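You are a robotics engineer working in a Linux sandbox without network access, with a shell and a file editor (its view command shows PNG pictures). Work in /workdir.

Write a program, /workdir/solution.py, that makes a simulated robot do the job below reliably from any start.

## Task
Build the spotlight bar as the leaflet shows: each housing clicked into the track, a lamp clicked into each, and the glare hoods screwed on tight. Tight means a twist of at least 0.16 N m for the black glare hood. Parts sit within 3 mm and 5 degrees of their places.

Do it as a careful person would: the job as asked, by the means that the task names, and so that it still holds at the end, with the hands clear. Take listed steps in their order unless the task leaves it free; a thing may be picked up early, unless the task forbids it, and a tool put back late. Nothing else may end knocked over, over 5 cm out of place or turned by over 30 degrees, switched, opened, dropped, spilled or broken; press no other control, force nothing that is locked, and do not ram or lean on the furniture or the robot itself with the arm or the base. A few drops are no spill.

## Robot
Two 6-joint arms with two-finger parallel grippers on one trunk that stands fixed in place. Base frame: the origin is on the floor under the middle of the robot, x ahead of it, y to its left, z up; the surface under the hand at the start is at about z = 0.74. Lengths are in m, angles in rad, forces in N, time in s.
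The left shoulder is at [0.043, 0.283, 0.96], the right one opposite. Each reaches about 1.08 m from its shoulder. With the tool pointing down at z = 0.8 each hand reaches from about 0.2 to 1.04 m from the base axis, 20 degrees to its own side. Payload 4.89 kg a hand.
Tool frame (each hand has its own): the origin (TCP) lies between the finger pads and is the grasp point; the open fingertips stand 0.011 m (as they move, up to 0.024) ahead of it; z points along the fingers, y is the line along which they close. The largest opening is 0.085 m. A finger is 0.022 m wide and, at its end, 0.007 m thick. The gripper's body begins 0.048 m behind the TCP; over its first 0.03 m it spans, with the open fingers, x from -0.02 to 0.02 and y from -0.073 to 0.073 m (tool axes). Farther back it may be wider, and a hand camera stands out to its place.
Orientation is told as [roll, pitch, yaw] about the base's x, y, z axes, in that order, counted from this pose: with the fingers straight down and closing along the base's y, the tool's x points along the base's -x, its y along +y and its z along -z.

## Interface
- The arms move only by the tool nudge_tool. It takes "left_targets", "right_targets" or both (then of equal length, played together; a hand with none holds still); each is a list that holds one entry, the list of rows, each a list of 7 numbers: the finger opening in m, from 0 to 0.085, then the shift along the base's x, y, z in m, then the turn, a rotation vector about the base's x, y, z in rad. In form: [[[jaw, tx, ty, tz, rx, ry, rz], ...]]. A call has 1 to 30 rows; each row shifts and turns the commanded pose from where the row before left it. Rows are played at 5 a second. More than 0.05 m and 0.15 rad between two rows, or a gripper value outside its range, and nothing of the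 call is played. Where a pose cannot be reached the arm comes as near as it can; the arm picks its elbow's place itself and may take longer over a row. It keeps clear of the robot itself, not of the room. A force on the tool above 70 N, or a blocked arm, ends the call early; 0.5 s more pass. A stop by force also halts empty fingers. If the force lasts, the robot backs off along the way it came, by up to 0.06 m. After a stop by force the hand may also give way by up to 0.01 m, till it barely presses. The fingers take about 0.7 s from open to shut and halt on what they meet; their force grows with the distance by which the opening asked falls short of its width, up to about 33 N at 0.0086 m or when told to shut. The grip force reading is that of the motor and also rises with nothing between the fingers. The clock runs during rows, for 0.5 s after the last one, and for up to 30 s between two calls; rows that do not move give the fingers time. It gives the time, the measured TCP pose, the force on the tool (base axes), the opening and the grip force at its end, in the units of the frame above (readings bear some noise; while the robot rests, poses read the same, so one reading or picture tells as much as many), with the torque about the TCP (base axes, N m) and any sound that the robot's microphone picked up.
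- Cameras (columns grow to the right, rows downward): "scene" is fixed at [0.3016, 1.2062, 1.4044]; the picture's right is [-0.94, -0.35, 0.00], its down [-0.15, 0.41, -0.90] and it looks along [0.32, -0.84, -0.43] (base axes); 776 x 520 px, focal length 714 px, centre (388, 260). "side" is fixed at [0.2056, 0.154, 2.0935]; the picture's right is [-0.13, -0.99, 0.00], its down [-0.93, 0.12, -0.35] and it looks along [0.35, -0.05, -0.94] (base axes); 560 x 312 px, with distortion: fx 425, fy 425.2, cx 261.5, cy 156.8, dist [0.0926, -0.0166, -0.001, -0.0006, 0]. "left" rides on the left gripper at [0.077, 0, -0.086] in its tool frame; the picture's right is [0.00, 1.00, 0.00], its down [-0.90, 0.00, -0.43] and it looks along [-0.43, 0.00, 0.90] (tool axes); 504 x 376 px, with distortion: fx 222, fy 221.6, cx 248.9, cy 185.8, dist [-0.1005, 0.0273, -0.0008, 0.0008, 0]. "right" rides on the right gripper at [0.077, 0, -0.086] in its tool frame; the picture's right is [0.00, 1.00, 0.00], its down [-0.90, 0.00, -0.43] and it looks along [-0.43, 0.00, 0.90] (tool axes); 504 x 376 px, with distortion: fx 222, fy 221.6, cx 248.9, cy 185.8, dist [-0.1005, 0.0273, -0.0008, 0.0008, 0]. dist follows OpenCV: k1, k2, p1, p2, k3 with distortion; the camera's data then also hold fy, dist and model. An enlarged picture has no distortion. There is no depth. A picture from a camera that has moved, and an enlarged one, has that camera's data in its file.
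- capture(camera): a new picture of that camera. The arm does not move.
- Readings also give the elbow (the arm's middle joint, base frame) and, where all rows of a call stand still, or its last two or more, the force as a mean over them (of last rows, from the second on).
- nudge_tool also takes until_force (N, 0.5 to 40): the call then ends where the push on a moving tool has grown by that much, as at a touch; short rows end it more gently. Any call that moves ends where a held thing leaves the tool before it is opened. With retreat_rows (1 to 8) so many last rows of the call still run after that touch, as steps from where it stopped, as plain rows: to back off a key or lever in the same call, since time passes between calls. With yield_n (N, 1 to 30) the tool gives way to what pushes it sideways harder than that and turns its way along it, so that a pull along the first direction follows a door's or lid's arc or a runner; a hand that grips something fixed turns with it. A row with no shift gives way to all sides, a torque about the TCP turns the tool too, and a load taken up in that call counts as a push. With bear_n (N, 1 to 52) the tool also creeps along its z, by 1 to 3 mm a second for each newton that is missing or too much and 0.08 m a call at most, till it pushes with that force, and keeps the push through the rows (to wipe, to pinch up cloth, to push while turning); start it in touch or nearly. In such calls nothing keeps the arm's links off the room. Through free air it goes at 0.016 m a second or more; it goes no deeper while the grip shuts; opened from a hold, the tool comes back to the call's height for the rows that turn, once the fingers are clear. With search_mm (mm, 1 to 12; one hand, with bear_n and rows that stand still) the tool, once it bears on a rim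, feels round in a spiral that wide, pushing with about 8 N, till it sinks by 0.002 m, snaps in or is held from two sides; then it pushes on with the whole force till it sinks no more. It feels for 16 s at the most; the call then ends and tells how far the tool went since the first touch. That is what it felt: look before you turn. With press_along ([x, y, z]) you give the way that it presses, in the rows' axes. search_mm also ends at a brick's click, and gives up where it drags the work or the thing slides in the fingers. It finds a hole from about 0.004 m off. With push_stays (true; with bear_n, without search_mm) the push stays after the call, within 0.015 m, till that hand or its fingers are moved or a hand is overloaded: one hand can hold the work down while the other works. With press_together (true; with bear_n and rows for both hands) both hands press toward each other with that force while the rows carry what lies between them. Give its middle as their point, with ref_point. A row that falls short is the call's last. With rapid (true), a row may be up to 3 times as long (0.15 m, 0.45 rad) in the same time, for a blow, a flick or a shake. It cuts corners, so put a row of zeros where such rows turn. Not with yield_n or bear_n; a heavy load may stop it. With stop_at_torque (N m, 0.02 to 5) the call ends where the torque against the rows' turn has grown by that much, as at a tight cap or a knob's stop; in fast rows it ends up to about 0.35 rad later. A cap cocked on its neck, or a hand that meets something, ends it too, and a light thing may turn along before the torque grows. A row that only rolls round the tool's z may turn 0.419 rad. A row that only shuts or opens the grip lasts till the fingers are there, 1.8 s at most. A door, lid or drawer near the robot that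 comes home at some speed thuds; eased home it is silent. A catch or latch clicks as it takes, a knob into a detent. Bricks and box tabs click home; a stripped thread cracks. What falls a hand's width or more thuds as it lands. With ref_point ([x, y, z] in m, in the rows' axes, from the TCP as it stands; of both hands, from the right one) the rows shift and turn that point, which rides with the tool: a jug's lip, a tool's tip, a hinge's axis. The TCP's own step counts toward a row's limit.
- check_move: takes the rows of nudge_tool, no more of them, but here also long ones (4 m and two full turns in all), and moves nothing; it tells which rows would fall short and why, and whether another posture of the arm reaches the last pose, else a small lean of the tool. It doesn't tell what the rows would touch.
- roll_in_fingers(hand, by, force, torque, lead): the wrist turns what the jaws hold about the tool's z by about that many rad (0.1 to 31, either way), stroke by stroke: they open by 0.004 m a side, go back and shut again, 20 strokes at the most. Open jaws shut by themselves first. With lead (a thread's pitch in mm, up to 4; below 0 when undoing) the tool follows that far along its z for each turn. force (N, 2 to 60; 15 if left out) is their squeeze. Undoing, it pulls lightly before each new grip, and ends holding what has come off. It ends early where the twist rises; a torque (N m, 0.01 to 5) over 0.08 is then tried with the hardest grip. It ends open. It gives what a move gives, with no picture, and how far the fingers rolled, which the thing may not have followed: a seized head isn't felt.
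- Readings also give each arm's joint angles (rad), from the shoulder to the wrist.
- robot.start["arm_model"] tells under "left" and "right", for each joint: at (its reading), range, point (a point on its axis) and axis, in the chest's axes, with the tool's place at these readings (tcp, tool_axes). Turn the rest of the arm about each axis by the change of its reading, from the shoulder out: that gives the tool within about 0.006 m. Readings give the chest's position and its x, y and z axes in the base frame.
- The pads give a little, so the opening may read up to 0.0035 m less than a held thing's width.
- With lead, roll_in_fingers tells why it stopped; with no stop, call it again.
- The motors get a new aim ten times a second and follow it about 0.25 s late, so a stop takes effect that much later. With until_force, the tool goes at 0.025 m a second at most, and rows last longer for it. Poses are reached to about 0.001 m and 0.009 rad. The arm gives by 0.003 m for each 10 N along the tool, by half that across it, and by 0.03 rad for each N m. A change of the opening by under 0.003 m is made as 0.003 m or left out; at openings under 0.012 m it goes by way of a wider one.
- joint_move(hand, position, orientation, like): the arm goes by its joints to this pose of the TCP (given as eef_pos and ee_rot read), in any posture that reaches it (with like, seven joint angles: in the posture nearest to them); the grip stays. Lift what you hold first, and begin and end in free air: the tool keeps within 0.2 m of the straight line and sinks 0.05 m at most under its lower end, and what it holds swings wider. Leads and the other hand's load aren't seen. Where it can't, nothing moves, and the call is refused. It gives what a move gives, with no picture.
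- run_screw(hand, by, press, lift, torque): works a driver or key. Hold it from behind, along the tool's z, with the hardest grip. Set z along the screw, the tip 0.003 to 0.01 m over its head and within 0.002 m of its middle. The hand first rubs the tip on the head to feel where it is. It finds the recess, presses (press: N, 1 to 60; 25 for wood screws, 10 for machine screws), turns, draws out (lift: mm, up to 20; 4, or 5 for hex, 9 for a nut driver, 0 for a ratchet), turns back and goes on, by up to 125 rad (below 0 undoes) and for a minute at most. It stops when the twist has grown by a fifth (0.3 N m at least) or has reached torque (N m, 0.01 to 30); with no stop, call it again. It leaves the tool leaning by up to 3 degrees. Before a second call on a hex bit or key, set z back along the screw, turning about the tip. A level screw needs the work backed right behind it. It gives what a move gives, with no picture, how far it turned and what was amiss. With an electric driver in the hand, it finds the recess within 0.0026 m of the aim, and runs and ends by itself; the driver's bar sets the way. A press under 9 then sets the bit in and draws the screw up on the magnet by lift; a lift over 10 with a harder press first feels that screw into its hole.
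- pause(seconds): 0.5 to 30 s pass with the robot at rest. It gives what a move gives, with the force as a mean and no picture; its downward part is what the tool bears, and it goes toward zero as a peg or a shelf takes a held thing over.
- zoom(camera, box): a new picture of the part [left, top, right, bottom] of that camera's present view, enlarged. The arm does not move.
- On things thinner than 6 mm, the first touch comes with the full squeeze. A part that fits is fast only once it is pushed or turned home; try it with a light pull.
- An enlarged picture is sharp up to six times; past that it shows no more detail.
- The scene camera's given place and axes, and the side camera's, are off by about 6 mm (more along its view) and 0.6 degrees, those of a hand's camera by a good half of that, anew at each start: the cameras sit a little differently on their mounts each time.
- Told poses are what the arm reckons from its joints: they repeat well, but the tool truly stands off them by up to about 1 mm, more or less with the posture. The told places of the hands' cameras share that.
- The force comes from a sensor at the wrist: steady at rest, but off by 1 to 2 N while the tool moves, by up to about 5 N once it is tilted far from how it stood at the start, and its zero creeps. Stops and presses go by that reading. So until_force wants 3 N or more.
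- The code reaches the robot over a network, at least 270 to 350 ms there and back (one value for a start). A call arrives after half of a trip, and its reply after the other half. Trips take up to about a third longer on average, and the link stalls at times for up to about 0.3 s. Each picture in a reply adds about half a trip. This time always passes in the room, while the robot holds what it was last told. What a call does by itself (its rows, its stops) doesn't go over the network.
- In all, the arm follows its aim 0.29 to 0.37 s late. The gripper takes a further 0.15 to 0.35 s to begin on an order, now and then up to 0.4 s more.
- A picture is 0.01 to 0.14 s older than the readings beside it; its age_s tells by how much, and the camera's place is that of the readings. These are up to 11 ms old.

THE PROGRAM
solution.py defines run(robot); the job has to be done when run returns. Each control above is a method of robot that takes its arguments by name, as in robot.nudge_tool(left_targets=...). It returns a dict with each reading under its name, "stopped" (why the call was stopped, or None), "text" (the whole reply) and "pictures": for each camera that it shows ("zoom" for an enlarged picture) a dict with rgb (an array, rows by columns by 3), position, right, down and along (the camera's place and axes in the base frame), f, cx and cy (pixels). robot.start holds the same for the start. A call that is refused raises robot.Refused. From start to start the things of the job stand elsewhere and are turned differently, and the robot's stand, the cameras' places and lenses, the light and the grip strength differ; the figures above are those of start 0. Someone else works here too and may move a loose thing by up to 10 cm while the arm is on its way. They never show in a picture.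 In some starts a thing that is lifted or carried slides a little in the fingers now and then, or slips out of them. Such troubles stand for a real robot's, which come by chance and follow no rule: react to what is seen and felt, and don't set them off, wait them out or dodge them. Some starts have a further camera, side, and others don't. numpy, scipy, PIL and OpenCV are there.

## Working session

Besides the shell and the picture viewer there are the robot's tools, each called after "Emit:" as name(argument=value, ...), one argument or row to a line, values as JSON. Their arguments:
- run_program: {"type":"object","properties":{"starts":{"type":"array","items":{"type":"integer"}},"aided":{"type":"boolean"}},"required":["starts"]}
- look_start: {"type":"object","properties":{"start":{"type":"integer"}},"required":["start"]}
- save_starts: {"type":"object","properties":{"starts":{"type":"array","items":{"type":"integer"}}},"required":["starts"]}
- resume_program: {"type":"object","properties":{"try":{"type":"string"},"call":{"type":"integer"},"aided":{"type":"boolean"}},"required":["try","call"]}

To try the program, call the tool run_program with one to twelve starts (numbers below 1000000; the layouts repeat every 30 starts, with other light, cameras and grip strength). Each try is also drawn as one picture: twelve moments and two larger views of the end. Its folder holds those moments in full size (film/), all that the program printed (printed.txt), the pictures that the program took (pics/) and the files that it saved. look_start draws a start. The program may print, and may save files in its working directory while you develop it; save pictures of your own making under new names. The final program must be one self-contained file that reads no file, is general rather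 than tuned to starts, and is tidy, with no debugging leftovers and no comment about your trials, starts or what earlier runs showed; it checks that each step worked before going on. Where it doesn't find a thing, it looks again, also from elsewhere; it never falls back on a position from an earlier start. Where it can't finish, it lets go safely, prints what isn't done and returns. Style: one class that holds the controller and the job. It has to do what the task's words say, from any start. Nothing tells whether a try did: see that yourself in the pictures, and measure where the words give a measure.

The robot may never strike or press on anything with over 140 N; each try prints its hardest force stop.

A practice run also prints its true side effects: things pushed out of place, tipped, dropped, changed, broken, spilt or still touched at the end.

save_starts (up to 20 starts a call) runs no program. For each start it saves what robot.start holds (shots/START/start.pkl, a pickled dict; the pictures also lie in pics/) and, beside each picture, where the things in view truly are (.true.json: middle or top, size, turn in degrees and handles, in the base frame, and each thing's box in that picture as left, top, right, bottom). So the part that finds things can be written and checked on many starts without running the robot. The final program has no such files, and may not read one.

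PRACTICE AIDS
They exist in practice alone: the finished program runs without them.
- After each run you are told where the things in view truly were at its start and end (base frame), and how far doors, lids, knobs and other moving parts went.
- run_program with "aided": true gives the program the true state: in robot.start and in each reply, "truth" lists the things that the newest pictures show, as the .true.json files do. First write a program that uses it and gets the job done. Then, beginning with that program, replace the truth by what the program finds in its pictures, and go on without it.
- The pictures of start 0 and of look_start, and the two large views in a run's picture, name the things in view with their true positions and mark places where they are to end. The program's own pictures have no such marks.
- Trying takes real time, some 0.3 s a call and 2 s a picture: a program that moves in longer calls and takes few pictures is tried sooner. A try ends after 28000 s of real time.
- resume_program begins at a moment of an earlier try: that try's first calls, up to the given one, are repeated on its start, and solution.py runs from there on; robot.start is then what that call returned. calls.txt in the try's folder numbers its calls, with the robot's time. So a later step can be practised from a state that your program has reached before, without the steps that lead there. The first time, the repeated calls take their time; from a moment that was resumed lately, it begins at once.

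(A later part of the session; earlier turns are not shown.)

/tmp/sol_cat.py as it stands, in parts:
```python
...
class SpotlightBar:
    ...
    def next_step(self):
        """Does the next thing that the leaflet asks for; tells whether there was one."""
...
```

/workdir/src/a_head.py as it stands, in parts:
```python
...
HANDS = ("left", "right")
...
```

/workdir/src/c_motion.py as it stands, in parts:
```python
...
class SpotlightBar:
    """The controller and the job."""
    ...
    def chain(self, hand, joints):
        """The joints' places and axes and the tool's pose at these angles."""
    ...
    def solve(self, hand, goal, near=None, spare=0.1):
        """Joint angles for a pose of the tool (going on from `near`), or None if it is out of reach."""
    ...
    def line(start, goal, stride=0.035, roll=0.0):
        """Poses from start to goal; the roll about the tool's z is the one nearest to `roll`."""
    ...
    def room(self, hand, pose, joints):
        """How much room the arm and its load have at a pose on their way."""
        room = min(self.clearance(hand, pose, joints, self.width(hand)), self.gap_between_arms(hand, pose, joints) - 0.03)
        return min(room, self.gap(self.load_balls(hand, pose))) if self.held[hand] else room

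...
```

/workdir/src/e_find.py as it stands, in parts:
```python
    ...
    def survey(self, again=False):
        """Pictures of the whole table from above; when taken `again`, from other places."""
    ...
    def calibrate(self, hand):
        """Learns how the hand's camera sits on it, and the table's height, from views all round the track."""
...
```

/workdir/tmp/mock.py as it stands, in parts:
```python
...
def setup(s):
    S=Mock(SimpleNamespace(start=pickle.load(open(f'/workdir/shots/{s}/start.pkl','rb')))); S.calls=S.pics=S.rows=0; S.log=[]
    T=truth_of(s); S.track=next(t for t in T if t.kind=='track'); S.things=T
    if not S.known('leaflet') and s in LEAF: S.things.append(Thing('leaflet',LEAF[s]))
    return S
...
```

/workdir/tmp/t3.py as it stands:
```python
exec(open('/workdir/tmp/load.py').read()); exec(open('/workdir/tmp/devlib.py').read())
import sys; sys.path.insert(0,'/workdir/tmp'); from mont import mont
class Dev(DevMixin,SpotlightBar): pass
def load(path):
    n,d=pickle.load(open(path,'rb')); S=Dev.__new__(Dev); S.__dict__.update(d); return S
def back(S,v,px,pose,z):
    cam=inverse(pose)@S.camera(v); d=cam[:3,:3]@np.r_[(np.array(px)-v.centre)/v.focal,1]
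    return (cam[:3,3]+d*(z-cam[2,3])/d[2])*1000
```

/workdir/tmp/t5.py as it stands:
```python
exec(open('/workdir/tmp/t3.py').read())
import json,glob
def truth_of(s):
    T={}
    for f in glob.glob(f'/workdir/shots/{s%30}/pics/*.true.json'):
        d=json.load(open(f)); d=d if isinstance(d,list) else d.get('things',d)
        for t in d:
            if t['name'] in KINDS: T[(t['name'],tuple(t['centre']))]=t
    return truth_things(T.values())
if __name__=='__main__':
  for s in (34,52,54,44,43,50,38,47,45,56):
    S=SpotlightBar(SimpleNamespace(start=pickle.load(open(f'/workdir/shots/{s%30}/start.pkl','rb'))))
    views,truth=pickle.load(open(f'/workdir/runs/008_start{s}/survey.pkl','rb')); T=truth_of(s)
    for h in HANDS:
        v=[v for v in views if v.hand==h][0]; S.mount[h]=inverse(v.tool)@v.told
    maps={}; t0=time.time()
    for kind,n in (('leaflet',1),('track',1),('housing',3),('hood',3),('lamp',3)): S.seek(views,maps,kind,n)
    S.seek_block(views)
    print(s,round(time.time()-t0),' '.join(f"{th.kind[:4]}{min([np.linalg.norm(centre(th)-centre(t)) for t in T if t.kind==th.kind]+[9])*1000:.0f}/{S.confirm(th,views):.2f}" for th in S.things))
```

```bash
cd /workdir && cat src/e_find.py src/f_plan.py
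```

```text
    # ------------------------------------------------------------------ finding things on the table

    def tone_map(self, views, height):
        """The table seen from above at this height: +1 where it is white, -1 where it is black."""
        points = np.dstack([MAP, np.full(MAP.shape[:2], self.table + height)])
        total, weights = 0.0, 1e-6
        for view in views:
            camera = self.camera(view)
            seen = carry(inverse(camera), points)
            grid = self.pixels(view, seen).astype(np.float32)
            colour = cv2.remap(view.image.astype(np.float32), grid[..., 0], grid[..., 1], cv2.INTER_LINEAR)
            free = np.zeros(points[::3, ::3].shape[:2], np.float32)
            inside = self.in_picture(view, seen)
            free[inside[::3, ::3]] = self.unhidden(view, points[::3, ::3][inside[::3, ::3]], view.load)
            free = inside & (cv2.resize(cv2.erode(free, np.ones((3, 3))), inside.shape[::-1]) > 0.99)
            steep = free * unit(camera[:3, 3] - points)[..., 2] ** 6
            warmth = colour[..., RED] / (colour[..., BLUE] + 1)
            wood = np.median(colour[(steep > 0.3) & (warmth >= np.median(warmth[steep > 0.3]))], axis=0)
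            red, _, blue = np.moveaxis(colour / wood, -1, 0)
            total = total + steep * (np.clip((blue - 1.15) / 0.4, 0, 1) - np.clip((0.9 - red) / 0.55, 0, 1))
            weights = weights + steep
        return (total / weights).astype(np.float32)

    @staticmethod
    def footprint(shape, rest):
        """The tones of a thing that rests so, seen from above, and the cells that it and a margin cover."""
        span = np.arange(-(count := shape.span // CELL + 4), count + 1) * CELL
        x, y, z = np.meshgrid(span, span, np.arange(0.109, 0, -0.003), indexing="ij")
        points = carry(inverse(rest), np.stack([x, y, z], -1))
        inside = shape.distance(points) < 0.0008
        top = np.take_along_axis(points, inside.argmax(2)[..., None, None], 2)[:, :, 0]
        solid = ndimage.binary_fill_holes(inside.any(2))
        tone = shape.tone(top) * solid
        return np.nan_to_num(tone), ndimage.binary_dilation(solid, iterations=4) & np.isfinite(tone)

    def proposals(self, tones, kind, rest):
        """The poses at which a thing that rests so matches the map, the best first."""
        shape = PARTS[kind]
        pattern, cover = (a.astype(np.float32) for a in self.footprint(shape, rest))
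        middle = ((len(pattern) - 1) / 2,) * 2
        yaws = np.arange(-np.pi, np.pi, 0.012 / shape.span)
        if kind in ("lamp", "hood") and abs(rest[2, 2]) > 0.99:
            yaws = yaws[:1]
        elif rest[2, 2] > 0.99:
            yaws = yaws[np.abs(yaws) < (0.6 if kind == "leaflet" else 1.6)]
        scores = []
        for yaw in yaws:
            spin = cv2.getRotationMatrix2D(middle, np.degrees(yaw), 1)
            turned, covered = (cv2.warpAffine(a, spin, a.shape) for a in (pattern, cover))
            turned -= covered * turned.sum() / covered.sum()
            spread = cv2.filter2D(tones ** 2, -1, covered) - cv2.filter2D(tones, -1, covered) ** 2 / covered.sum()
            scores.append(cv2.filter2D(tones, -1, turned) / np.sqrt((turned ** 2).sum() * (spread + 0.02 * covered.sum())))
        best, which = np.max(scores, 0), np.argmax(scores, 0)
        cells = map(tuple, np.argwhere((best == ndimage.maximum_filter(best, 11)) & (best > 0.3)))
        return [frame((*MAP[cell], self.table), turn(Z * yaws[which[cell]])) @ rest
                for cell in sorted(cells, key=lambda cell: -best[cell])]

    def best_views(self, thing, views):
        """The views that show a thing from nearest by, with nothing in the way."""
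        middle, top = centre(thing), centre(thing)[None] + Z * 0.06
        others = [other for other in self.things if other not in self.group(thing)]
        showing = [view for view in views if self.in_picture(view, carry(inverse(self.camera(view)), middle), 25)
                   and self.unhidden(view, top, others)[0]]
        return sorted(showing, key=lambda view: np.linalg.norm(self.camera(view)[:3, 3] - middle))[:3]

    @staticmethod
    def resting_slack(thing, sideways):
        """The likely shifts and turns of a thing that rests on the table."""
        axis = thing.pose[:3, 2]
        slack = np.diag([sideways, sideways, 0.0005, 0.002, 0.002, min(sideways / thing.shape.span, 0.15)])
        if abs(axis[2]) < 0.9:
            slack[3:, 3:5] = np.transpose([0.12 * axis, 0.02 * np.cross(axis, Z)])
        return slack

    def confirm(self, thing, views):
        """Fits a thing that is roughly known to the views that show it best; returns the share of its edges found."""
        shares, poses, start = [], [], thing.pose
        reaches = (30, 20, 12, 8, 5, 3, 2) if thing.kind == "leaflet" else (12, 8, 5, 3, 2, 1)
        for view in self.best_views(thing, views):
            self.put(thing, start)
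            shares.append(self.fit(self.group(thing), [view], self.resting_slack(thing, 0.01), reaches, self.things))
            poses.append(thing.pose)
        if not shares:
            return 0.0
        share = np.mean(sorted(shares)[-2:])
        self.put(thing, poses[np.argmax(shares - 0.1 * np.arange(len(shares)))] if share > FOUND else start)
        return share

    def is_taken(self, thing):
        """Tells whether a thing would be where another one is known to be."""
        middle = centre(thing)[None]
        return any(distance(other, middle)[0] < 0.008 or np.linalg.norm(centre(other) - middle) < 0.028
                   for other in self.things if other.kind != "block")

    def seek(self, views, maps, kind, count):
        """Adds up to `count` things of a kind to the known ones, trying each way in which they can rest."""
        for rest, height in PARTS[kind].rests:
            if count > 0:
                found = (Thing(kind, pose) for pose in self.proposals(maps(height), kind, rest))
                found = itertools.islice((thing for thing in found if not self.is_taken(thing)), count + 7)
                shares = {thing: self.confirm(thing, views) for thing in found}
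                for thing in sorted(shares, key=shares.get, reverse=True):
                    if count > 0 and shares[thing] > FOUND and not self.is_taken(thing):
                        self.things.append(thing)
                        count -= 1

    def seek_bar(self, views, maps):
        """Finds the track, with whatever is built into it; tells whether it did."""
        (rest, height), along, found = self.track.shape.rests[0], self.track.pose[:3, 0], [(0.0, self.track.pose)]
        for pose in self.proposals(maps(height), "track", rest)[:5]:
            self.put(self.track, spun(pose, np.pi * (pose[:3, 0] @ along < 0)))
            found.append((self.confirm(self.track, views), self.track.pose))
        share, pose = max(found, key=lambda entry: entry[0])
        self.put(self.track, pose)
        return share > FOUND

    def seek_block(self, views):
        """Finds the lamps' block by the lamps that stand in it."""
        lamps = np.array([thing.pose[:3, 3] for thing in self.known("lamp")
                          if thing.pose[2, 2] > 0.9 and 0.012 < thing.pose[2, 3] - self.table < 0.03]).reshape(-1, 3)
        holes = np.outer([-1, 0, 1], X * HOLE_PITCH * MM)

        def holds_them(block):
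            apart = carry(block.pose, holes)[:, None, :2] - lamps[:, :2]
            return (np.linalg.norm(apart, axis=2).min(0) < 0.012).all()

        if len(lamps) and not any(map(holds_them, self.known("block"))):
            blocks = [Thing("block", frame((*lamps[0, :2], self.table), turn(Z * yaw)) @ frame(hole))
                      for yaw in np.arange(0, np.pi, 0.1) for hole in holes]
            blocks = sorted(filter(holds_them, blocks), key=lambda block: self.confirm(block, views))
            self.things = [thing for thing in self.things if thing.kind != "block"] + blocks[-1:]

    def survey(self, again=False):
        """Pictures of the whole table from above; when taken `again`, from other places."""
        views = []
        for hand, side in zip(HANDS, (1, -1)):
            self.make_way(hand)
            for x, y in SURVEY[again]:
                if self.travel(hand, frame((x, side * y, self.table + 0.34 - 0.04 * again), DOWN)):
                    views.append(self.look(hand))
        return views

    def take_stock(self, views):
        """Checks the known things in these views and seeks the others; tells whether all are known then."""
        maps = functools.cache(lambda height: self.tone_map(views, height))
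        for thing in self.known("leaflet") + [thing for kind in STEPS for thing in self.loose(kind)]:
            if self.confirm(thing, views) < FOUND:
                self.things.remove(thing)
        self.bar_known = self.confirm(self.track, views) > 0.82 or self.seek_bar(views, maps)
        for kind in ("leaflet", "housing", "hood", "lamp"):
            self.seek(views, maps, kind, self.missing(kind))
        self.seek_block(views)
        return self.bar_known and not any(self.missing(kind) for kind in ("leaflet", *STEPS))

    def look_round(self):
        views = self.survey()
        if not self.take_stock(views):
            views += self.survey(again=True)
            self.take_stock(views)
        return views

    def calibrate(self, hand):
        """Learns how the hand's camera sits on it, and the table's height, from views all round the track."""
        self.make_way(hand)
        middle, views = centre(self.track), []
        for yaw, tilts in ((0, (0.44, -0.2)), (1.5, (0.3, -0.2)), (-1.5, (-0.2, 0.3))):
            for tilt in tilts[:5 - len(views)]:
                rotation = turn(Z * yaw) @ turn(-Y * tilt) @ DOWN
                poses = (frame(middle - X * back - rotation @ carry(self.mount[hand], Z * 0.27), rotation)
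                         for back in (0, 0.06, 0.12))
                if any(self.stance(hand, pose, WIDE, hover=0) is not None and self.travel(hand, pose) for pose in poses):
                    views.append(self.look(hand))
        mount, pose = self.mount[hand], self.track.pose
        if len(views) > 2 and self.fit(self.built(), views, (0.01, 0.001, 0.002, 0.03), (10, 6, 4, 2.5, 1.5, 1, 0.7),
                                       self.things, calibrate=True) > FOUND:
            self.table = self.track.pose[2, 3]
            return True
        self.mount[hand] = mount
        self.put(self.track, pose)
        return False

    # ------------------------------------------------------------------ planning

    @staticmethod
    def grip(shape, lean):
        """The tool's pose on a part, in the part's frame, when it leans so far toward its camera's side."""
        rotation = turn(Y * lean) @ turn(Z * np.pi) @ DOWN
        height = max(shape.grip, shape.floor + (shape.bite * np.cos(lean) + 0.011 * abs(np.sin(lean))) * (abs(lean) < 1.2))
        return frame(Z * min(height, shape.length + 0.002) - rotation[:, 2] * (fingertip(2 * shape.radius) - shape.bite),
                     rotation)

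    def grips(self, thing, lean):
        """The tool's poses that take a thing as it rests with that lean and with the fingers level."""
        up = thing.pose[2, :3]
        if abs(up[2]) > 0.95:
            spins = np.arange(12) * np.pi / 6
        else:
            spins = np.arctan2(up[1], up[0]) + np.array([0, np.pi])
        poses = [spun(thing.pose, spin) @ self.grip(thing.shape, lean) for spin in spins]
        tips = [(x, 0, fingertip(2 * thing.shape.radius)) for x in (-0.011, 0.011)]
        return [shifted(pose, Z * max(0, self.table + 0.0035 - carry(pose, tips)[:, 2].min()))
                for pose in poses if pose[2, 2] < -0.55]

    def placings(self, thing, in_hand, seat):
        """The tool's poses that hold a part in a seat."""
        spins = (0, np.pi) if thing.kind == "housing" else np.arange(12) * np.pi / 6
        return [spun(self.home(thing.kind, seat), spin) @ inverse(in_hand) for spin in spins]

    def stance(self, hand, pose, opening, ignore=(), hover=HOVER):
        """What it costs to come straight down to a pose, or None if the arm can't or there is no room."""
        joints = self.solve(hand, pose)
        above = joints if joints is None else self.solve(hand, shifted(pose, Z * hover), joints)
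        if above is None:
            return None
        room = min(self.clearance(hand, shifted(pose, Z * hover * share), joints + share * (above - joints), opening, ignore)
                   for share in (0, 0.15, 0.5, 1))
        if room < 0.002:
            return None
        return (max(0, 0.012 - room) * 300 + max(0, 0.7 - min(joints[2], above[2])) * 3
                + 0.1 * abs(joints[5]) + max(0, abs(joints[5]) - 2.6) * 3 + max(0, abs(np.cos(joints[4])) - 0.75) * 5)

    @staticmethod
    def cheapest(options):
        """The option (cost first) that costs least, or None."""
        return min((option for option in options if option[0] is not None), key=lambda option: option[0], default=None)

    def best_grip(self, hand, thing, poses):
        """The cost, the tool's pose and the opening of the best of these grips."""
        widths = 2 * thing.shape.radius + np.array([0.018, 0.009])
        return self.cheapest((cost + extra, pose, opening) for pose in poses for opening, extra in zip(widths, (0, 1))
                             if (cost := self.stance(hand, pose, opening, [thing])) is not None)

    def best_placing(self, hand, thing, in_hand, seats):
        """The cost, the tool's pose and the seat of the best way to build in a part that is held so."""
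        opening = 2 * thing.shape.radius + 0.014
        return self.cheapest((self.stance(hand, pose, opening, [thing, *self.seats[seat]], thing.shape.entry + HOVER), pose, seat)
                             for seat in seats for pose in self.placings(thing, in_hand, seat) if pose[2, 2] < -0.4)

    def direct(self, thing, seats):
        """The cost, hand, lean, tool's pose and opening of the best grip by which a part can be built in at once."""
        options = []
        for extra, lean in LEANS[thing.kind == "housing" or thing.pose[2, 2] < 0.9]:
            if options and self.cheapest(options)[0] < extra + 1:
                break
            for hand in HANDS:
                poses = self.grips(thing, lean)
                for poses in [[pose] for pose in poses] if thing.kind == "housing" else [poses]:
                    grip = self.best_grip(hand, thing, poses)
                    placing = grip and self.best_placing(hand, thing, inverse(grip[1]) @ thing.pose, seats)
                    if placing:
                        options.append((extra + grip[0] + placing[0], hand, lean, *grip[1:]))
        return self.cheapest(options)

    def free_spots(self, thing):
        """Places on the table with room round them, those near the thing and in easy reach first."""
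        spots = MAP[40:190:14, 60:360:14].reshape(-1, 2)
        others = [other for other in self.things if other is not thing]
        points = np.c_[spots, np.full(len(spots), self.table + 0.02)]
        room = np.min([distance(other, points) for other in others], 0)
        cost = (np.linalg.norm(spots - centre(thing)[:2], axis=1) + np.linalg.norm(spots - [0.58, 0], axis=1)
                + 10 * np.maximum(0, 0.11 - room))
        return [spots[i] for i in np.argsort(cost) if room[i] > thing.shape.span + 0.012][:12]

    def set_downs(self, hand, thing, in_hand, spot):
        """The costs and tool's poses of the ways to set a thing that is held so down at a spot."""
        options, shape = [], thing.shape
        for (rest, _), yaw in itertools.product(shape.rests[thing.kind == "lamp":][:1 + (thing.kind == "hood")],
                                                np.arange(8) * np.pi / 4):
            across = inverse(in_hand)[:3, 1]
            for flip in (0, np.pi)[:1 + (rest[2, 2] < 0.9)]:
                pose = spun(frame((*spot, self.table), turn(Z * yaw)) @ rest, flip - np.arctan2(across[1], across[0]))
                tool = pose @ inverse(in_hand)
                if tool[2, 2] < -0.55 and carry(pose, shape.edges[:, :3])[:, 2].min() > self.table - 0.0025:
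                    options.append((self.stance(hand, tool, 2 * shape.radius + 0.014, [thing]), tool))
        return sorted((option for option in options if option[0] is not None), key=lambda option: option[0])

    def best_set_down(self, hand, thing, in_hand, seats):
        """A pose of the tool that sets a part down so that it can be built in from there."""
        start, found = thing.pose, None
        for spot in self.free_spots(thing):
            options = []
            for cost, tool in self.set_downs(hand, thing, in_hand, spot):
                thing.pose = tool @ in_hand
                if onward := self.direct(thing, seats) if seats else (0,):
                    options.append((cost + onward[0], tool))
            thing.pose = start
            found = self.cheapest(options + [found] * bool(found))
            if found and found[0] < 3:
                break
        return found

    def relay(self, thing, seats):
        """The cost, hand, lean, tool's pose and opening of a grip by which a part can be set down better."""
        options = [(grip[0] + extra, hand, lean, *grip[1:]) for hand in HANDS for extra, lean in RELAY_LEANS
                   for pose in self.grips(thing, lean) if (grip := self.best_grip(hand, thing, [pose]))]
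        return next((option for option in sorted(options, key=lambda option: option[0])[:6]
                     if self.best_set_down(option[1], thing, inverse(option[3]) @ thing.pose, seats)), None)
```

```bash
cd /workdir && cat src/g_job.py; cat tmp/mock.py tmp/devlib.py
```

```text
    # ------------------------------------------------------------------ handling a part

    def go(self, hand, goal):
        if not self.travel(hand, goal):
            raise Trouble("the arm didn't get there")

    def settle(self, hand, goal, tip=np.zeros(3)):
        """Brings the tool to a pose, with care for where this point of it comes to stand."""
        if not self.slide(hand, goal):
            raise Trouble("the hand was stopped")
        for _ in range(2):
            off = carry(goal, tip) - carry(self.tool(hand), tip)
            if np.linalg.norm(off[:2]) > 0.0007:
                self.slide(hand, shifted(self.tool(hand), 0.8 * off))

    def lower(self, hand, by, force):
        """Goes straight down until it touches; tells whether it did."""
        self.slide(hand, shifted(self.tool(hand), -Z * by), 0.004, until_force=force)
        return bool(self.now["stopped"])

    def press(self, hand, force):
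        self.rest(hand, 7, bear_n=force, press_along=[0, 0, -1])

    def is_holding(self, hand, shape):
        return abs(self.width(hand) - 2 * shape.radius + 0.001) < 0.003

    def check_neighbours(self, view):
        """Makes sure that the loose things in plain view are still where they were."""
        for thing in [thing for kind in STEPS for thing in self.loose(kind)]:
            if np.linalg.norm(centre(thing) - view.tool[:3, 3]) < 0.22:
                match = self.match(thing, view, 0.001, self.things)
                if match and len(match.good) > 40 and self.best_views(thing, [view]) and self.confirm(thing, [view]) < 0.5:
                    raise Trouble(f"a {thing.kind} isn't where it was")

    def pick(self, thing, hand, lean, pose, opening):
        """Takes a thing off the table."""
        self.make_way(hand)
        self.jaw[hand] = opening
        for _ in range(3):
            self.go(hand, shifted(pose, Z * HOVER))
            view, planned = self.look(hand), pose
            if self.confirm(thing, [view]) < FOUND:
                raise Trouble(f"the {thing.kind} isn't where it was")
            pose = min(self.grips(thing, lean), key=lambda option: angle_between(option, planned), default=None)
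            if pose is None or np.linalg.norm(pose[:3, 3] - planned[:3, 3]) < 0.006:
                break
        self.check_neighbours(view)
        grip = pose is not None and self.best_grip(hand, thing, [pose])
        if not grip:
            return False
        self.jaw[hand] = grip[2]
        self.settle(hand, shifted(pose, Z * 0.05))
        if self.lower(hand, self.tool(hand)[2, 3] - pose[2, 3], 5):
            raise Trouble(f"the fingers met something on their way to the {thing.kind}")
        self.set_jaw(hand, 2 * thing.shape.radius - 0.011)
        if not self.is_holding(hand, thing.shape):
            raise Trouble(f"the fingers didn't get the {thing.kind}")
        thing.in_hand = inverse(self.tool(hand)) @ thing.pose
        thing.in_hand[1, 3] -= carry(thing.in_hand, Z * thing.shape.grip)[1]
        self.things.remove(thing)
        self.held[hand] = thing
        if not self.rise(hand, HOVER):
            raise Trouble(f"the {thing.kind} didn't come up")
        return True

    def measure_load(self, hand, view, hiding=()):
        """Finds how the part sits in the fingers now; it is taken to have slid only if the picture says so."""
        thing, axes = self.held[hand], view.tool[:3, :3]
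        expected, axis = view.tool @ thing.in_hand, axes @ thing.in_hand[:3, 2]
        probe = Thing(thing.kind, expected)
        probe.in_hand, probe.shape = thing.in_hand, HELD_SHAPES[thing.kind]
        pivot = carry(expected, Z * thing.shape.grip)
        turns = np.transpose([axes[:, 1], axis, np.cross(axis, axes[:, 1])])
        best = (0.0, expected)
        for slip, tilt, swing, bonus in ((0.001, 0.006, 0, 0.08), (0.005, 0.08, 0, 0.03), (0.008, 0.15, -0.25, 0),
                                         (0.008, 0.15, 0.25, 0), (0.008, 0.15, -0.55, 0), (0.008, 0.15, 0.55, 0)):
            if best[0] - bonus < 0.93:
                spin = turn(axes[:, 1] * swing)
                probe.pose = frame(pivot - spin @ pivot, spin) @ expected
                slack = np.zeros((6, 6))
                slack[:3, :3], slack[3:, 3:] = axes * [slip, 0.0008, slip], turns * [tilt, 0.01 + tilt / 2, 0.008]
                reaches = (12, 8, 5, 3, 2, 1.2, 0.7) if slip > 0.002 else (2.5, 1.5, 1, 0.7)
                share = self.fit([probe], [view], slack, reaches, hiding)
                best = max(best, (share + bonus, probe.pose), key=lambda entry: entry[0])
        if best[0] < FOUND or not self.is_holding(hand, thing.shape):
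            raise Trouble(f"the {thing.kind} isn't in the fingers as it was")
        thing.pose, thing.in_hand = best[1], inverse(view.tool) @ best[1]

    def look_at_load(self, hand, also=()):
        """An enlarged picture of the held part's telling edges, and of these places."""
        thing = self.held[hand]
        places = carry(self.tool(hand) @ thing.in_hand, HELD_SHAPES[thing.kind].edges[:, :3])
        return self.look(hand, np.vstack([places, *also]), 0.012)

    def let_go(self, hand):
        """Opens the fingers and takes the hand up and away."""
        thing = self.held[hand]
        thing.pose, thing.in_hand, self.held[hand] = self.tool(hand) @ thing.in_hand, None, None
        self.set_jaw(hand, 2 * thing.shape.radius + 0.014)
        self.things.append(thing)
        self.rise(hand, HOVER)

    def set_down(self, hand, seats):
        """Sets the held part down at a free spot, if it can be where it is easy to take up again."""
        thing = self.held[hand]
        found = self.best_set_down(hand, thing, thing.in_hand, seats) or self.best_set_down(hand, thing, thing.in_hand, ())
        if not found:
            raise Trouble(f"there is no place to set the {thing.kind} down")
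        self.go(hand, shifted(found[1], Z * HOVER))
        self.settle(hand, shifted(found[1], Z * 0.03))
        self.lower(hand, 0.036, 4)
        self.let_go(hand)

    # ------------------------------------------------------------------ building a part in

    def sight_bar(self, view, sideways):
        start = self.track.pose
        reaches = (10, 6, 4, 2.5, 1.5, 1, 0.7) if sideways > 0.003 else (2.5, 1.5, 1, 0.7)
        if self.fit(self.built(), [view], (sideways, 0.0003, 0.001, 4 * sideways), reaches, self.things) < 0.55:
            self.put(self.track, start)
            raise Trouble("the track isn't where it was")

    def aim(self, hand, seat):
        """The tool's pose, nearest to its present one, that holds the part in its seat."""
        thing, tool = self.held[hand], self.tool(hand)
        home = self.home(thing.kind, seat)
        across = (inverse(home) @ tool @ thing.in_hand)[:3, 0]
        spin = np.arctan2(across[1], across[0])
        return spun(home, np.pi * np.round(spin / np.pi) if thing.kind == "housing" else spin) @ inverse(thing.in_hand)

    def height_left(self, hand, seat):
        """How far the held part stands above its home."""
        thing = self.held[hand]
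        return (inverse(self.home(thing.kind, seat)) @ self.tool(hand) @ thing.in_hand)[2, 3]

    def enter(self, hand, seat):
        """Lines the held part up with its seat and lowers it in, as far as it goes without force."""
        thing = self.held[hand]
        shape = thing.shape
        mouth = carry(self.home(thing.kind, seat), [(x, 0, shape.entry) for x in (-shape.radius - 0.012, shape.radius + 0.012)])
        for offset in ((0, 0), (0, 0), (0, 1), (0, -1), (1, 0), (-1, 0)):
            self.go(hand, shifted(self.aim(hand, seat), Z * (shape.entry + HOVER)))
            self.sight_bar(self.look(hand), 0.006)
            self.sight_bar(self.look(hand, mouth, 0.025), 0.001)
            self.settle(hand, shifted(self.aim(hand, seat), Z * (shape.entry + 0.02)))
            self.measure_load(hand, self.look_at_load(hand))
            goal = self.aim(hand, seat)
            if self.stance(hand, goal, self.width(hand), self.seats[seat], shape.entry) is None:
                return False
            aside = self.track.pose[:3, :2] @ offset * 0.0015
            self.settle(hand, shifted(goal, Z * (shape.entry + 0.004) + aside), thing.in_hand[:3, 3])
            self.lower(hand, shape.entry + 0.006, 6)
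            if shape.catch < self.height_left(hand, seat) < shape.entry - 0.001:
                self.lower(hand, self.height_left(hand, seat) + 0.004, 14)
            if self.height_left(hand, seat) < shape.catch:
                return True
            self.rise(hand, shape.entry + 0.02 - self.height_left(hand, seat), 0.008)
        raise Trouble(f"the {thing.kind} doesn't go into its seat")

    def click_home(self, hand, seat):
        """Presses the held part until it clicks; tells whether it did."""
        for force in (28, 40):
            if "snap" not in self.sounds:
                self.press(hand, force)
        return "snap" in self.sounds

    def build_in(self, hand, seats):
        thing = self.held[hand]
        placing = self.best_placing(hand, thing, thing.in_hand, seats)
        if not placing:
            return self.set_down(hand, seats)
        _, pose, seat = placing
        self.go(hand, shifted(pose, Z * (thing.shape.entry + HOVER)))
        self.sounds = ""
        if not self.enter(hand, seat):
            return self.set_down(hand, seats)
        if thing.kind == "hood" or self.click_home(hand, seat):
            self.tight.update([thing] * (thing.kind != "hood"))
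        self.let_go(hand)
        thing.pose = self.home(thing.kind, seat)
        self.seats[seat].append(thing)

    def twist(self, hand):
        return self.now[hand + "_torque"][2]

    def swing(self, hand, seat):
        """The widest arc, as a first pose and an angle, through which the hand can turn a hood."""
        hood = self.seats[seat][-1]
        pose = self.home("hood", seat) @ self.grip(hood.shape, 0)
        joints = next((q for spin in (0, 2, 4) if (q := self.solve(hand, pose := spun(pose, spin))) is not None), None)
        if joints is None:
            return 0.0, pose
        axes, tool = self.chain(hand, joints)[1:]
        pose = spun(pose, -joints[5] * np.sign(axes[5] @ tool[:3, 2]))
        rolls = np.arange(-8, 9) * 0.3
        free = [self.stance(hand, spun(pose, roll), 0.068, self.seats[seat]) is not None for roll in rolls]
        runs = [[roll for roll, _ in run] for is_free, run in itertools.groupby(zip(rolls, free), lambda e: e[1]) if is_free]
        run = max(runs, key=len, default=[0])
        return run[-1] - run[0], spun(pose, run[0])

    def roll(self, hand, angle, sink=0.0, **options):
        """Turns the tool clockwise, as seen from above, and follows the thread down."""
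        count = int(np.ceil(abs(angle) / (0.15 if options else 0.4)))
        step = [0, 0, -sink / count, 0, 0, -angle / count]
        return self.play(hand, [step] * count + [np.zeros(6)] * min(3, 30 - count), **options)

    def tighten(self, seat):
        """Screws the hood that lies on a seat's thread down until it is tight."""
        hood = self.seats[seat][-1]
        hand = max(HANDS, key=lambda hand: self.swing(hand, seat)[0] - self.is_at(hand, PARKED[hand]))
        if self.swing(hand, seat)[0] < 1.1:
            raise Trouble("no hand can turn the hood")
        self.make_way(hand)
        self.jaw[hand], turned = 0.068, 0.0
        self.go(hand, shifted(self.swing(hand, seat)[1], Z * HOVER))
        self.sight_bar(self.look(hand), 0.004)
        arc, start = self.swing(hand, seat)
        arc = min(arc, 4.9)
        self.settle(hand, shifted(start, Z * 0.04))
        if self.lower(hand, self.tool(hand)[2, 3] - start[2, 3] - 0.002, 5):
            raise Trouble("the fingers met something on their way to the hood")
        while turned < 2.2 * THREAD:
            self.settle(hand, shifted(start, Z * 0.002))
            zero, left = self.twist(hand), arc - 0.5
            self.set_jaw(hand, 0.037)
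            if not self.is_holding(hand, hood.shape):
                raise Trouble("the fingers didn't get the hood")
            self.slide(hand, shifted(self.tool(hand), -Z * 0.001))
            if not self.roll(hand, left, left * LEAD, stop_at_torque=0.07):
                twists = [0.0]
                while len(twists) < 11 and not (twists[-1] > TIGHT and twists[-2] > 0.7 * TIGHT):
                    self.roll(hand, 0.05, 0.0003)
                    twists.append(self.twist(hand) - zero)
                if min(twists[-2:]) > 0.7 * TIGHT:
                    self.tight.add(hood)
            rolled = wrap(turn_vector(start[:3, :3].T @ self.tool(hand)[:3, :3])[2] - arc / 2) + arc / 2
            turned += max(rolled, 1.0)
            self.set_jaw(hand, 0.068)
            if hood in self.tight:
                break
            self.roll(hand, -rolled)
        self.rise(hand, HOVER)
        if hood not in self.tight:
            raise Trouble("the hood doesn't get tight")

    # ------------------------------------------------------------------ the job

    def next_move(self, kind, seats):
        """Builds one more part of a kind in, or brings one into a better place for that."""
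        things = self.loose(kind)
        plans = [(*plan, thing) for thing in things if (plan := self.direct(thing, seats))]
        direct = bool(plans)
        plans = plans or itertools.islice(((*plan, thing) for thing in things if (plan := self.relay(thing, seats))), 1)
        plan = self.cheapest(plans)
        if not plan:
            raise Trouble(f"no {kind} can be taken")
        _, hand, lean, pose, opening, thing = plan
        if self.pick(thing, hand, lean, pose, opening):
            self.build_in(hand, seats) if direct else self.set_down(hand, seats)

    def next_step(self):
        """Does the next thing that the leaflet asks for; tells whether there was one."""
        for level, kind in enumerate(STEPS):
            for seat, parts in enumerate(self.seats):
                if len(parts) == level + 1 and parts[-1] not in self.tight:
                    self.tighten(seat)
                    return True
            if seats := [seat for seat, parts in enumerate(self.seats) if len(parts) == level]:
                self.next_move(kind, seats)
                return True
        return False

    def work(self):
        views = self.look_round()
        for hand in HANDS[::-1]:
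            self.calibrate(hand)
        self.take_stock(views)
        while self.next_step():
            pass
        for hand in HANDS:
            self.make_way(hand)
exec(open('/workdir/tmp/t5.py').read().split("if __name__")[0])
class Mock(SpotlightBar):
    """kinematics only"""
    def setpose(s,h,pose):
        q=s.solve(h,pose,s.joints(h),spare=0.0)
        if q is None: s.log.append('IKFAIL'); return False
        a=np.zeros(7); a[TURNING]=q; s.now[h+'_joint angles']=a; s.now[h+'_eef_pos']=pose[:3,3].copy(); s.now[h+'_ee_rot']=Rotation.from_matrix(pose[:3,:3]@DOWN).as_euler('xyz'); return True
    def play(s,h,steps,**k):
        s.calls+=1; s.now['stopped']=None
        for st in steps:
            s.rows+=1; p=s.tool(h); assert np.linalg.norm(st[:3])<=0.05 and np.linalg.norm(st[3:])<=(0.419 if abs(st[3])+abs(st[4])==0 else 0.15),st
            if not s.setpose(h,frame(p[:3,3]+st[:3],turn(st[3:])@p[:3,:3])): break
        s.now[h+'_width']=s.jaw[h]+0.011*(s.held[h] is not None or s.jaw[h] in (0.037,))
        return True
    def look(s,h,*a): s.pics+=1; return SimpleNamespace(tool=s.tool(h))
    def confirm(s,*a): return 1.0
    def fit(s,*a,**k): return 1.0
    def check_neighbours(s,v): pass
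    def is_holding(s,*a): return True
    def measure_load(s,*a): pass
    def click_home(s,*a): return True
    def lower(s,h,by,f):
        if s.held[h]: by-=0.003
        s.slide(h,shifted(s.tool(h),-Z*by)); return False
    def pick(s,th,h,lean,pose,op):
        s.log.append(f'{th.kind[:3]}:{h[0]}{lean:.1f}{"n" if op<2*th.shape.radius+0.01 else ""}'); return super().pick(th,h,lean,pose,op)
    def set_down(s,*a): s.log.append('DOWN'); return super().set_down(*a)
    def tighten(s,seat):
        arcs=[s.swing(h,seat)[0] for h in HANDS]; s.log.append('[%.1f,%.1f]'%tuple(arcs))
        hand = max(HANDS, key=lambda hand: s.swing(hand, seat)[0] - s.is_at(hand, PARKED[hand])); s.make_way(hand); s.go(hand, shifted(s.swing(hand, seat)[1], Z * HOVER))
        s.tight.add(s.seats[seat][-1])
    def travel(s,h,g):
        ok=super().travel(h,g)
        if not ok: s.log.append('NOWAY')
        return ok
LEAF=pickle.load(open('/workdir/tmp/leaf.pkl','rb')) if os.path.exists('/workdir/tmp/leaf.pkl') else {}
def setup(s):
    S=Mock(SimpleNamespace(start=pickle.load(open(f'/workdir/shots/{s}/start.pkl','rb')))); S.calls=S.pics=S.rows=0; S.log=[]
    T=truth_of(s); S.track=next(t for t in T if t.kind=='track'); S.things=T
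    if not S.known('leaflet') and s in LEAF: S.things.append(Thing('leaflet',LEAF[s]))
    return S
if __name__=='__main__':
  for s in map(int,sys.argv[1:]):
    S=setup(s); t0=time.time(); n=[len(S.known(k)) for k in ('leaflet','housing','lamp','hood','block')]
    try:
        S.survey()
        for h in HANDS[::-1]:
            p=S.pics; S.calibrate(h); S.log.append(f'cal{S.pics-p}')
        while S.next_step(): assert len(S.log)<60
        for h in HANDS: S.make_way(h)
        res='ok'
    except Trouble as e: res='TROUBLE '+str(e)
    print(s,n,res,f'{time.time()-t0:.0f}s',S.calls,S.pics,S.rows,' '.join(S.log),flush=True)


# ====================================================================== development harness
import pickle, time, os, copy
np.set_printoptions(precision=4, suppress=True, linewidth=200)
KINDS = {'white lighting track': 'track', 'white spot housing': 'housing', 'reflector lamp': 'lamp',
         'black glare hood': 'hood', 'leaflet': 'leaflet', 'wooden lamp block': 'block'}


def truth_things(truth):
    out = []
    for t in truth:
        k = KINDS[t['name']]; c = np.array(t['centre']); R = turn(Z * np.radians(t['yaw']))
        if k == 'housing' and t['tilt'] > 45:
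            R = R @ turn(X * np.pi / 2); p = frame(c - R @ PARTS[k].middle, R); p[2, 3] = 0.7625
        elif k == 'leaflet':
            R = R @ turn(Z * np.pi / 2); p = frame(c - R @ X * 0.0965, R); p[2, 3] = 0.74
        elif k == 'block':
            p = frame([c[0], c[1], 0.74], R @ turn(Z * np.pi / 2))
        else:
            p = frame([c[0], c[1], t['foot_top_z'][0]], R)
        out.append(Thing(k, p))
    return out


class Tap:
    def __init__(s, robot, n=0):
        s._r = robot; s.start = robot.start; s.Refused = robot.Refused; s.n = n; s.log = open('tap.txt', 'a')

    def __getattr__(s, name):
        f = getattr(s._r, name)

        def g(**k):
            o = f(**k); s.n += 1
            h = k.get('hand') or k.get('camera') or ('left' if 'left_targets' in k else 'right')
            if h not in HANDS: h = 'left'
            rows = k.get(h + '_targets')
            arg = {a: b for a, b in k.items() if not a.endswith('targets')}
            if rows: arg['rows'] = (len(rows[0]), np.round(rows[0][-1][0], 4).item(), np.round(np.sum(rows[0], 0)[1:], 4).tolist())
            extra = [l for l in o['text'].split('\n') if not l.startswith(('left_', 'right_', 'clock', 'chest')) and 'joints allow' not in l]
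            if name in ('capture', 'zoom'):
                s.log.write(f"{s.n} {name} {h}\n")
            else:
                s.log.write(f"{s.n} t={o.get('clock')} {name} {h} {arg} -> p{o.get(h+'_eef_pos')} r{o.get(h+'_ee_rot')} F{o.get(h+'_contact_force')} T{o.get(h+'_torque')} w{o.get(h+'_width')} g{o.get(h+'_finger_force')} stop={o.get('stopped')} {extra}\n")
            s.log.flush()
            return o
        return g


def draw(S, view, things, hiding=()):
    im = np.ascontiguousarray(view.image.clip(0, 255).astype(np.uint8))
    for th in things:
        m = SpotlightBar.match(S, th, view, 0.0007, [t for t in list(things) + list(hiding) if t is not th])
        if m:
            for p, g in zip(m.places, m.good):
                cv2.circle(im, (int(p[0] * 16), int(p[1] * 16)), 14, (0, 255, 0) if g else (255, 0, 0), -1, cv2.LINE_AA, 4)
    return im


class DevMixin:
    def snap(s, view, things, name):
        cv2.imwrite(f'v_{s.robot.n:03d}_{name}.png', draw(s, view, things)[..., ::-1])

    def checkpoint(s, name):
        d = {k: v for k, v in s.__dict__.items() if k != 'robot'}
        pickle.dump((s.robot.n, d), open(f'ck_{name}.pkl', 'wb')); print('checkpoint', name, 'call', s.robot.n)

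    @classmethod
    def restore(cls, robot, path):
        n, d = pickle.load(open(path, 'rb'))
        s = cls.__new__(cls); s.__dict__.update(d); s.robot = Tap(robot, n)
        s.now.update({k: v for k, v in robot.start.items() if k != 'pictures'})
        return s
```

View /workdir/start0/pics/000_scene.png

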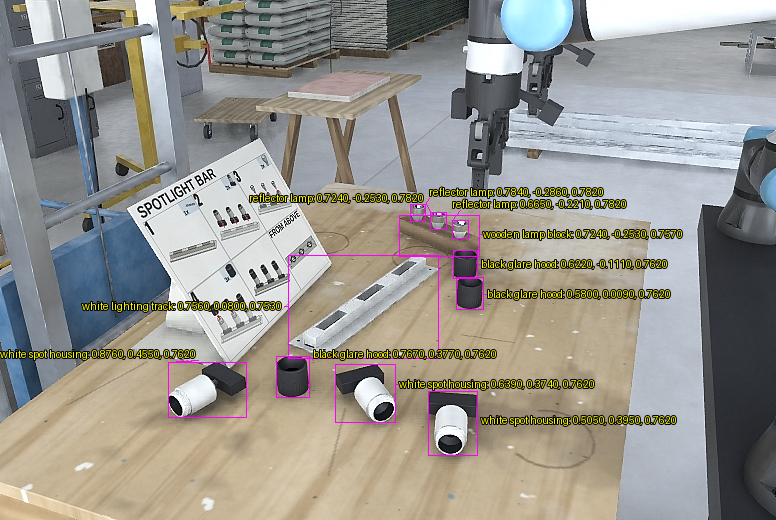

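```bash
cd /workdir && cat tmp/t5.py tmp/load.py && sed -i 's/LEANS\[thing.kind == "housing" or thing.pose\[2, 2\] < 0.9\]/LEANS[bool(thing.kind == "housing" or thing.pose[2, 2] < 0.9)]/' src/f_plan.py && timeout 500 python3 tmp/mock.py 0 1 2
```

```text
exec(open('/workdir/tmp/t3.py').read())
import json,glob
def truth_of(s):
    T={}
    for f in glob.glob(f'/workdir/shots/{s%30}/pics/*.true.json'):
        d=json.load(open(f)); d=d if isinstance(d,list) else d.get('things',d)
        for t in d:
            if t['name'] in KINDS: T[(t['name'],tuple(t['centre']))]=t
    return truth_things(T.values())
if __name__=='__main__':
  for s in (34,52,54,44,43,50,38,47,45,56):
    S=SpotlightBar(SimpleNamespace(start=pickle.load(open(f'/workdir/shots/{s%30}/start.pkl','rb'))))
    views,truth=pickle.load(open(f'/workdir/runs/008_start{s}/survey.pkl','rb')); T=truth_of(s)
    for h in HANDS:
        v=[v for v in views if v.hand==h][0]; S.mount[h]=inverse(v.tool)@v.told
    maps={}; t0=time.time()
    for kind,n in (('leaflet',1),('track',1),('housing',3),('hood',3),('lamp',3)): S.seek(views,maps,kind,n)
    S.seek_block(views)
    print(s,round(time.time()-t0),' '.join(f"{th.kind[:4]}{min([np.linalg.norm(centre(th)-centre(t)) for t in T if t.kind==th.kind]+[9])*1000:.0f}/{S.confirm(th,views):.2f}" for th in S.things))
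import glob
SRC=''.join(open(f).read() for f in sorted(glob.glob('/workdir/src/*.py')))
open('/tmp/sol_cat.py','w').write(SRC)
exec(compile(SRC,'/tmp/sol_cat.py','exec'))
0 [0, 3, 3, 3, 1] ok 7s 130 54 1234 cal5 cal5 hou:l0.8 hou:l0.8 hou:l0.9 lam:r0.0 lam:l0.0 lam:r0.0 hoo:l0.0 [4.8,0.0] hoo:l0.0 [4.8,4.8] hoo:r0.0 [4.8,4.8]
1 [0, 3, 3, 3, 1] TROUBLE the arm didn't get there 1s 32 22 377 cal5 cal5 hou:l0.8 hou:l0.8 NOWAY
2 [0, 3, 3, 3, 1] ok 11s 130 54 1226 cal5 cal5 hou:l0.8 hou:l0.8 hou:l0.8 lam:r0.0 lam:l0.0 lam:l0.0 hoo:r0.0 [0.0,4.8] hoo:l0.0 [4.8,4.8] hoo:r0.3 [4.8,0.0]
```

```bash
cd /workdir && cat tmp/t3.py && python3 - <<'E'
import json,glob
for s in range(30):
    names=set()
    for f in glob.glob(f'shots/{s}/pics/*.true.json'):
        d=json.load(open(f)); d=d if isinstance(d,list) else d.get('things',d)
        for t in d:
            if 'leaf' in t['name']: names.add(str((t['centre'],t['yaw'])))
    print(s,names)
E
ls runs | head -50; cat runs/016_start0/calls.txt | head -5; ls runs/016_start0 | head -30
```

```text
exec(open('/workdir/tmp/load.py').read()); exec(open('/workdir/tmp/devlib.py').read())
import sys; sys.path.insert(0,'/workdir/tmp'); from mont import mont
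class Dev(DevMixin,SpotlightBar): pass
def load(path):
    n,d=pickle.load(open(path,'rb')); S=Dev.__new__(Dev); S.__dict__.update(d); return S
def back(S,v,px,pose,z):
    cam=inverse(pose)@S.camera(v); d=cam[:3,:3]@np.r_[(np.array(px)-v.centre)/v.focal,1]
    return (cam[:3,3]+d*(z-cam[2,3])/d[2])*1000
0 set()
1 set()
2 set()
3 {'([0.964, -0.09, 0.873], -91.0)'}
4 {'([0.963, -0.077, 0.873], -90.0)'}
5 set()
6 set()
7 set()
8 {'([0.924, -0.053, 0.873], -90.0)'}
9 set()
10 set()
11 set()
12 set()
13 set()
14 set()
15 {'([1.006, -0.042, 0.873], -90.0)'}
16 set()
17 {'([0.959, -0.025, 0.873], -90.0)'}
18 set()
19 set()
20 set()
21 set()
22 set()
23 set()
24 set()
25 set()
26 set()
27 set()
28 {'([0.936, 0.082, 0.873], -94.0)'}
29 set()
003_start7
004_start0
005_start0
006_start0
007_start0
008_start34
008_start38
008_start43
008_start44
008_start45
008_start47
008_start50
008_start52
008_start54
008_start56
009_start0
010_start0
011_start0
012_start0
013_start0
014_start0
015_start0
016_start0
1 3.4 s nudge_tool
2 7.7 s nudge_tool
3 8.1 s capture
4 11.5 s nudge_tool
5 11.8 s capture
calls.txt
ck_snug.pkl
film
film.png
printed.txt
solution.py
tap.txt
```

```bash
cd /workdir && cat > tmp/dbg1.py <<'E'
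exec(open('/workdir/tmp/mock.py').read().split("if __name__=='__main__':\n  for s")[0])
class M2(Mock):
    def travel(s,h,g):
        ok=SpotlightBar.travel(s,h,g)
        if not ok:
            print('NOWAY',h,'held',s.held[h] and s.held[h].kind); print(s.tool(h),s.joints(h)); print(g,s.solve(h,g,spare=0.04))
            s.verbose=True; SpotlightBar.travel(s,h,g); s.verbose=False
        return ok
    verbose=False
    def route(self, hand, stops):
        if not self.verbose: return super().route(hand,stops)
        pose, joints, poses = self.tool(hand), self.joints(hand), []
        ends = [self.solve(hand, stop, spare=0.04) for stop in stops]
        if any(end is None for end in ends): print('  unreachable',[e is None for e in ends],[s[:3,3] for s in stops]); return None
        needed = min(0.025, self.room(hand, pose, joints), self.room(hand, stops[-1], ends[-1])) - 0.002
        for k,(stop, end) in enumerate(zip(stops, ends)):
            points, axes, tool = self.chain(hand, joints)
            roll = (end[5] - joints[5]) * axes[5] @ tool[:3, 2] - (end[0] - joints[0]) * axes[0, 2]
            for pose in self.line(pose, stop, roll=roll):
                j0=joints; joints = self.solve(hand, pose, joints, spare=0.02)
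                if joints is None: print('  ik',k,pose[:3,3],j0); return None
                if self.room(hand, pose, joints) < needed: print('  room',k,pose[:3,3],self.room(hand,pose,joints),needed); return None
                poses.append(pose)
        return poses
for s in map(int,sys.argv[1:]):
    S=setup(s); S.__class__=M2
    try:
        S.survey()
        for h in HANDS[::-1]: S.calibrate(h)
        while S.next_step(): pass
    except Trouble as e: print(e)
E
python3 tmp/dbg1.py 1
```

```text
NOWAY left held None
[[-0.7047 -0.0872  0.7041  0.7039]
 [-0.0617  0.9962  0.0616  0.0451]
 [-0.7068 -0.     -0.7074  0.8902]
 [ 0.      0.      0.      1.    ]] [0.4689 0.6724 1.7536 3.1297 1.9533 0.4142]
[[-0.4998 -0.7071 -0.5002  0.8206]
 [-0.4998  0.7071 -0.5002  0.3506]
 [ 0.7074 -0.     -0.7068  0.8377]
 [ 0.      0.      0.      1.    ]] [-0.2108  1.2571  0.3601  0.9188  1.1761  0.4293]
  unreachable [False, True, False] [array([0.7039, 0.0451, 0.96  ]), array([0.8206, 0.3506, 0.96  ]), array([0.8206, 0.3506, 0.8377])]
  unreachable [False, False, True, False] [array([0.7039, 0.0451, 0.96  ]), array([0.55  , 0.1995, 0.99  ]), array([0.8206, 0.3506, 0.96  ]), array([0.8206, 0.3506, 0.8377])]
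  unreachable [False, False, True, False] [array([0.7039, 0.0451, 0.96  ]), array([0.55  , 0.4134, 0.99  ]), array([0.8206, 0.3506, 0.96  ]), array([0.8206, 0.3506, 0.8377])]
  unreachable [False, False, False, True, False] [array([0.7039, 0.0451, 0.96  ]), array([0.55  , 0.1995, 0.99  ]), array([0.55  , 0.4134, 0.99  ]), array([0.8206, 0.3506, 0.96  ]), array([0.8206, 0.3506, 0.8377])]
  unreachable [False, False, True, False] [array([0.7039, 0.0451, 0.96  ]), array([0.55  , 0.1995, 0.99  ]), array([0.8206, 0.3506, 0.96  ]), array([0.8206, 0.3506, 0.8377])]
  unreachable [True, False] [array([0.8206, 0.3506, 0.9   ]), array([0.8206, 0.3506, 0.8377])]
  unreachable [False, True, False] [array([0.55  , 0.1995, 0.93  ]), array([0.8206, 0.3506, 0.9   ]), array([0.8206, 0.3506, 0.8377])]
  unreachable [False, True, False] [array([0.55  , 0.4134, 0.93  ]), array([0.8206, 0.3506, 0.9   ]), array([0.8206, 0.3506, 0.8377])]
  unreachable [False, False, True, False] [array([0.55  , 0.1995, 0.93  ]), array([0.55  , 0.4134, 0.93  ]), array([0.8206, 0.3506, 0.9   ]), array([0.8206, 0.3506, 0.8377])]
  unreachable [False, True, False] [array([0.55  , 0.1995, 0.93  ]), array([0.8206, 0.3506, 0.9   ]), array([0.8206, 0.3506, 0.8377])]
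  unreachable [False, True, False] [array([0.7039, 0.0451, 1.04  ]), array([0.8206, 0.3506, 1.04  ]), array([0.8206, 0.3506, 0.8377])]
  unreachable [False, False, True, False] [array([0.7039, 0.0451, 1.04  ]), array([0.55  , 0.1995, 1.07  ]), array([0.8206, 0.3506, 1.04  ]), array([0.8206, 0.3506, 0.8377])]
  unreachable [False, False, True, False] [array([0.7039, 0.0451, 1.04  ]), array([0.55  , 0.4134, 1.07  ]), array([0.8206, 0.3506, 1.04  ]), array([0.8206, 0.3506, 0.8377])]
  unreachable [False, False, False, True, False] [array([0.7039, 0.0451, 1.04  ]), array([0.55  , 0.1995, 1.07  ]), array([0.55  , 0.4134, 1.07  ]), array([0.8206, 0.3506, 1.04  ]), array([0.8206, 0.3506, 0.8377])]
  unreachable [False, False, True, False] [array([0.7039, 0.0451, 1.04  ]), array([0.55  , 0.1995, 1.07  ]), array([0.8206, 0.3506, 1.04  ]), array([0.8206, 0.3506, 0.8377])]
the arm didn't get there
```

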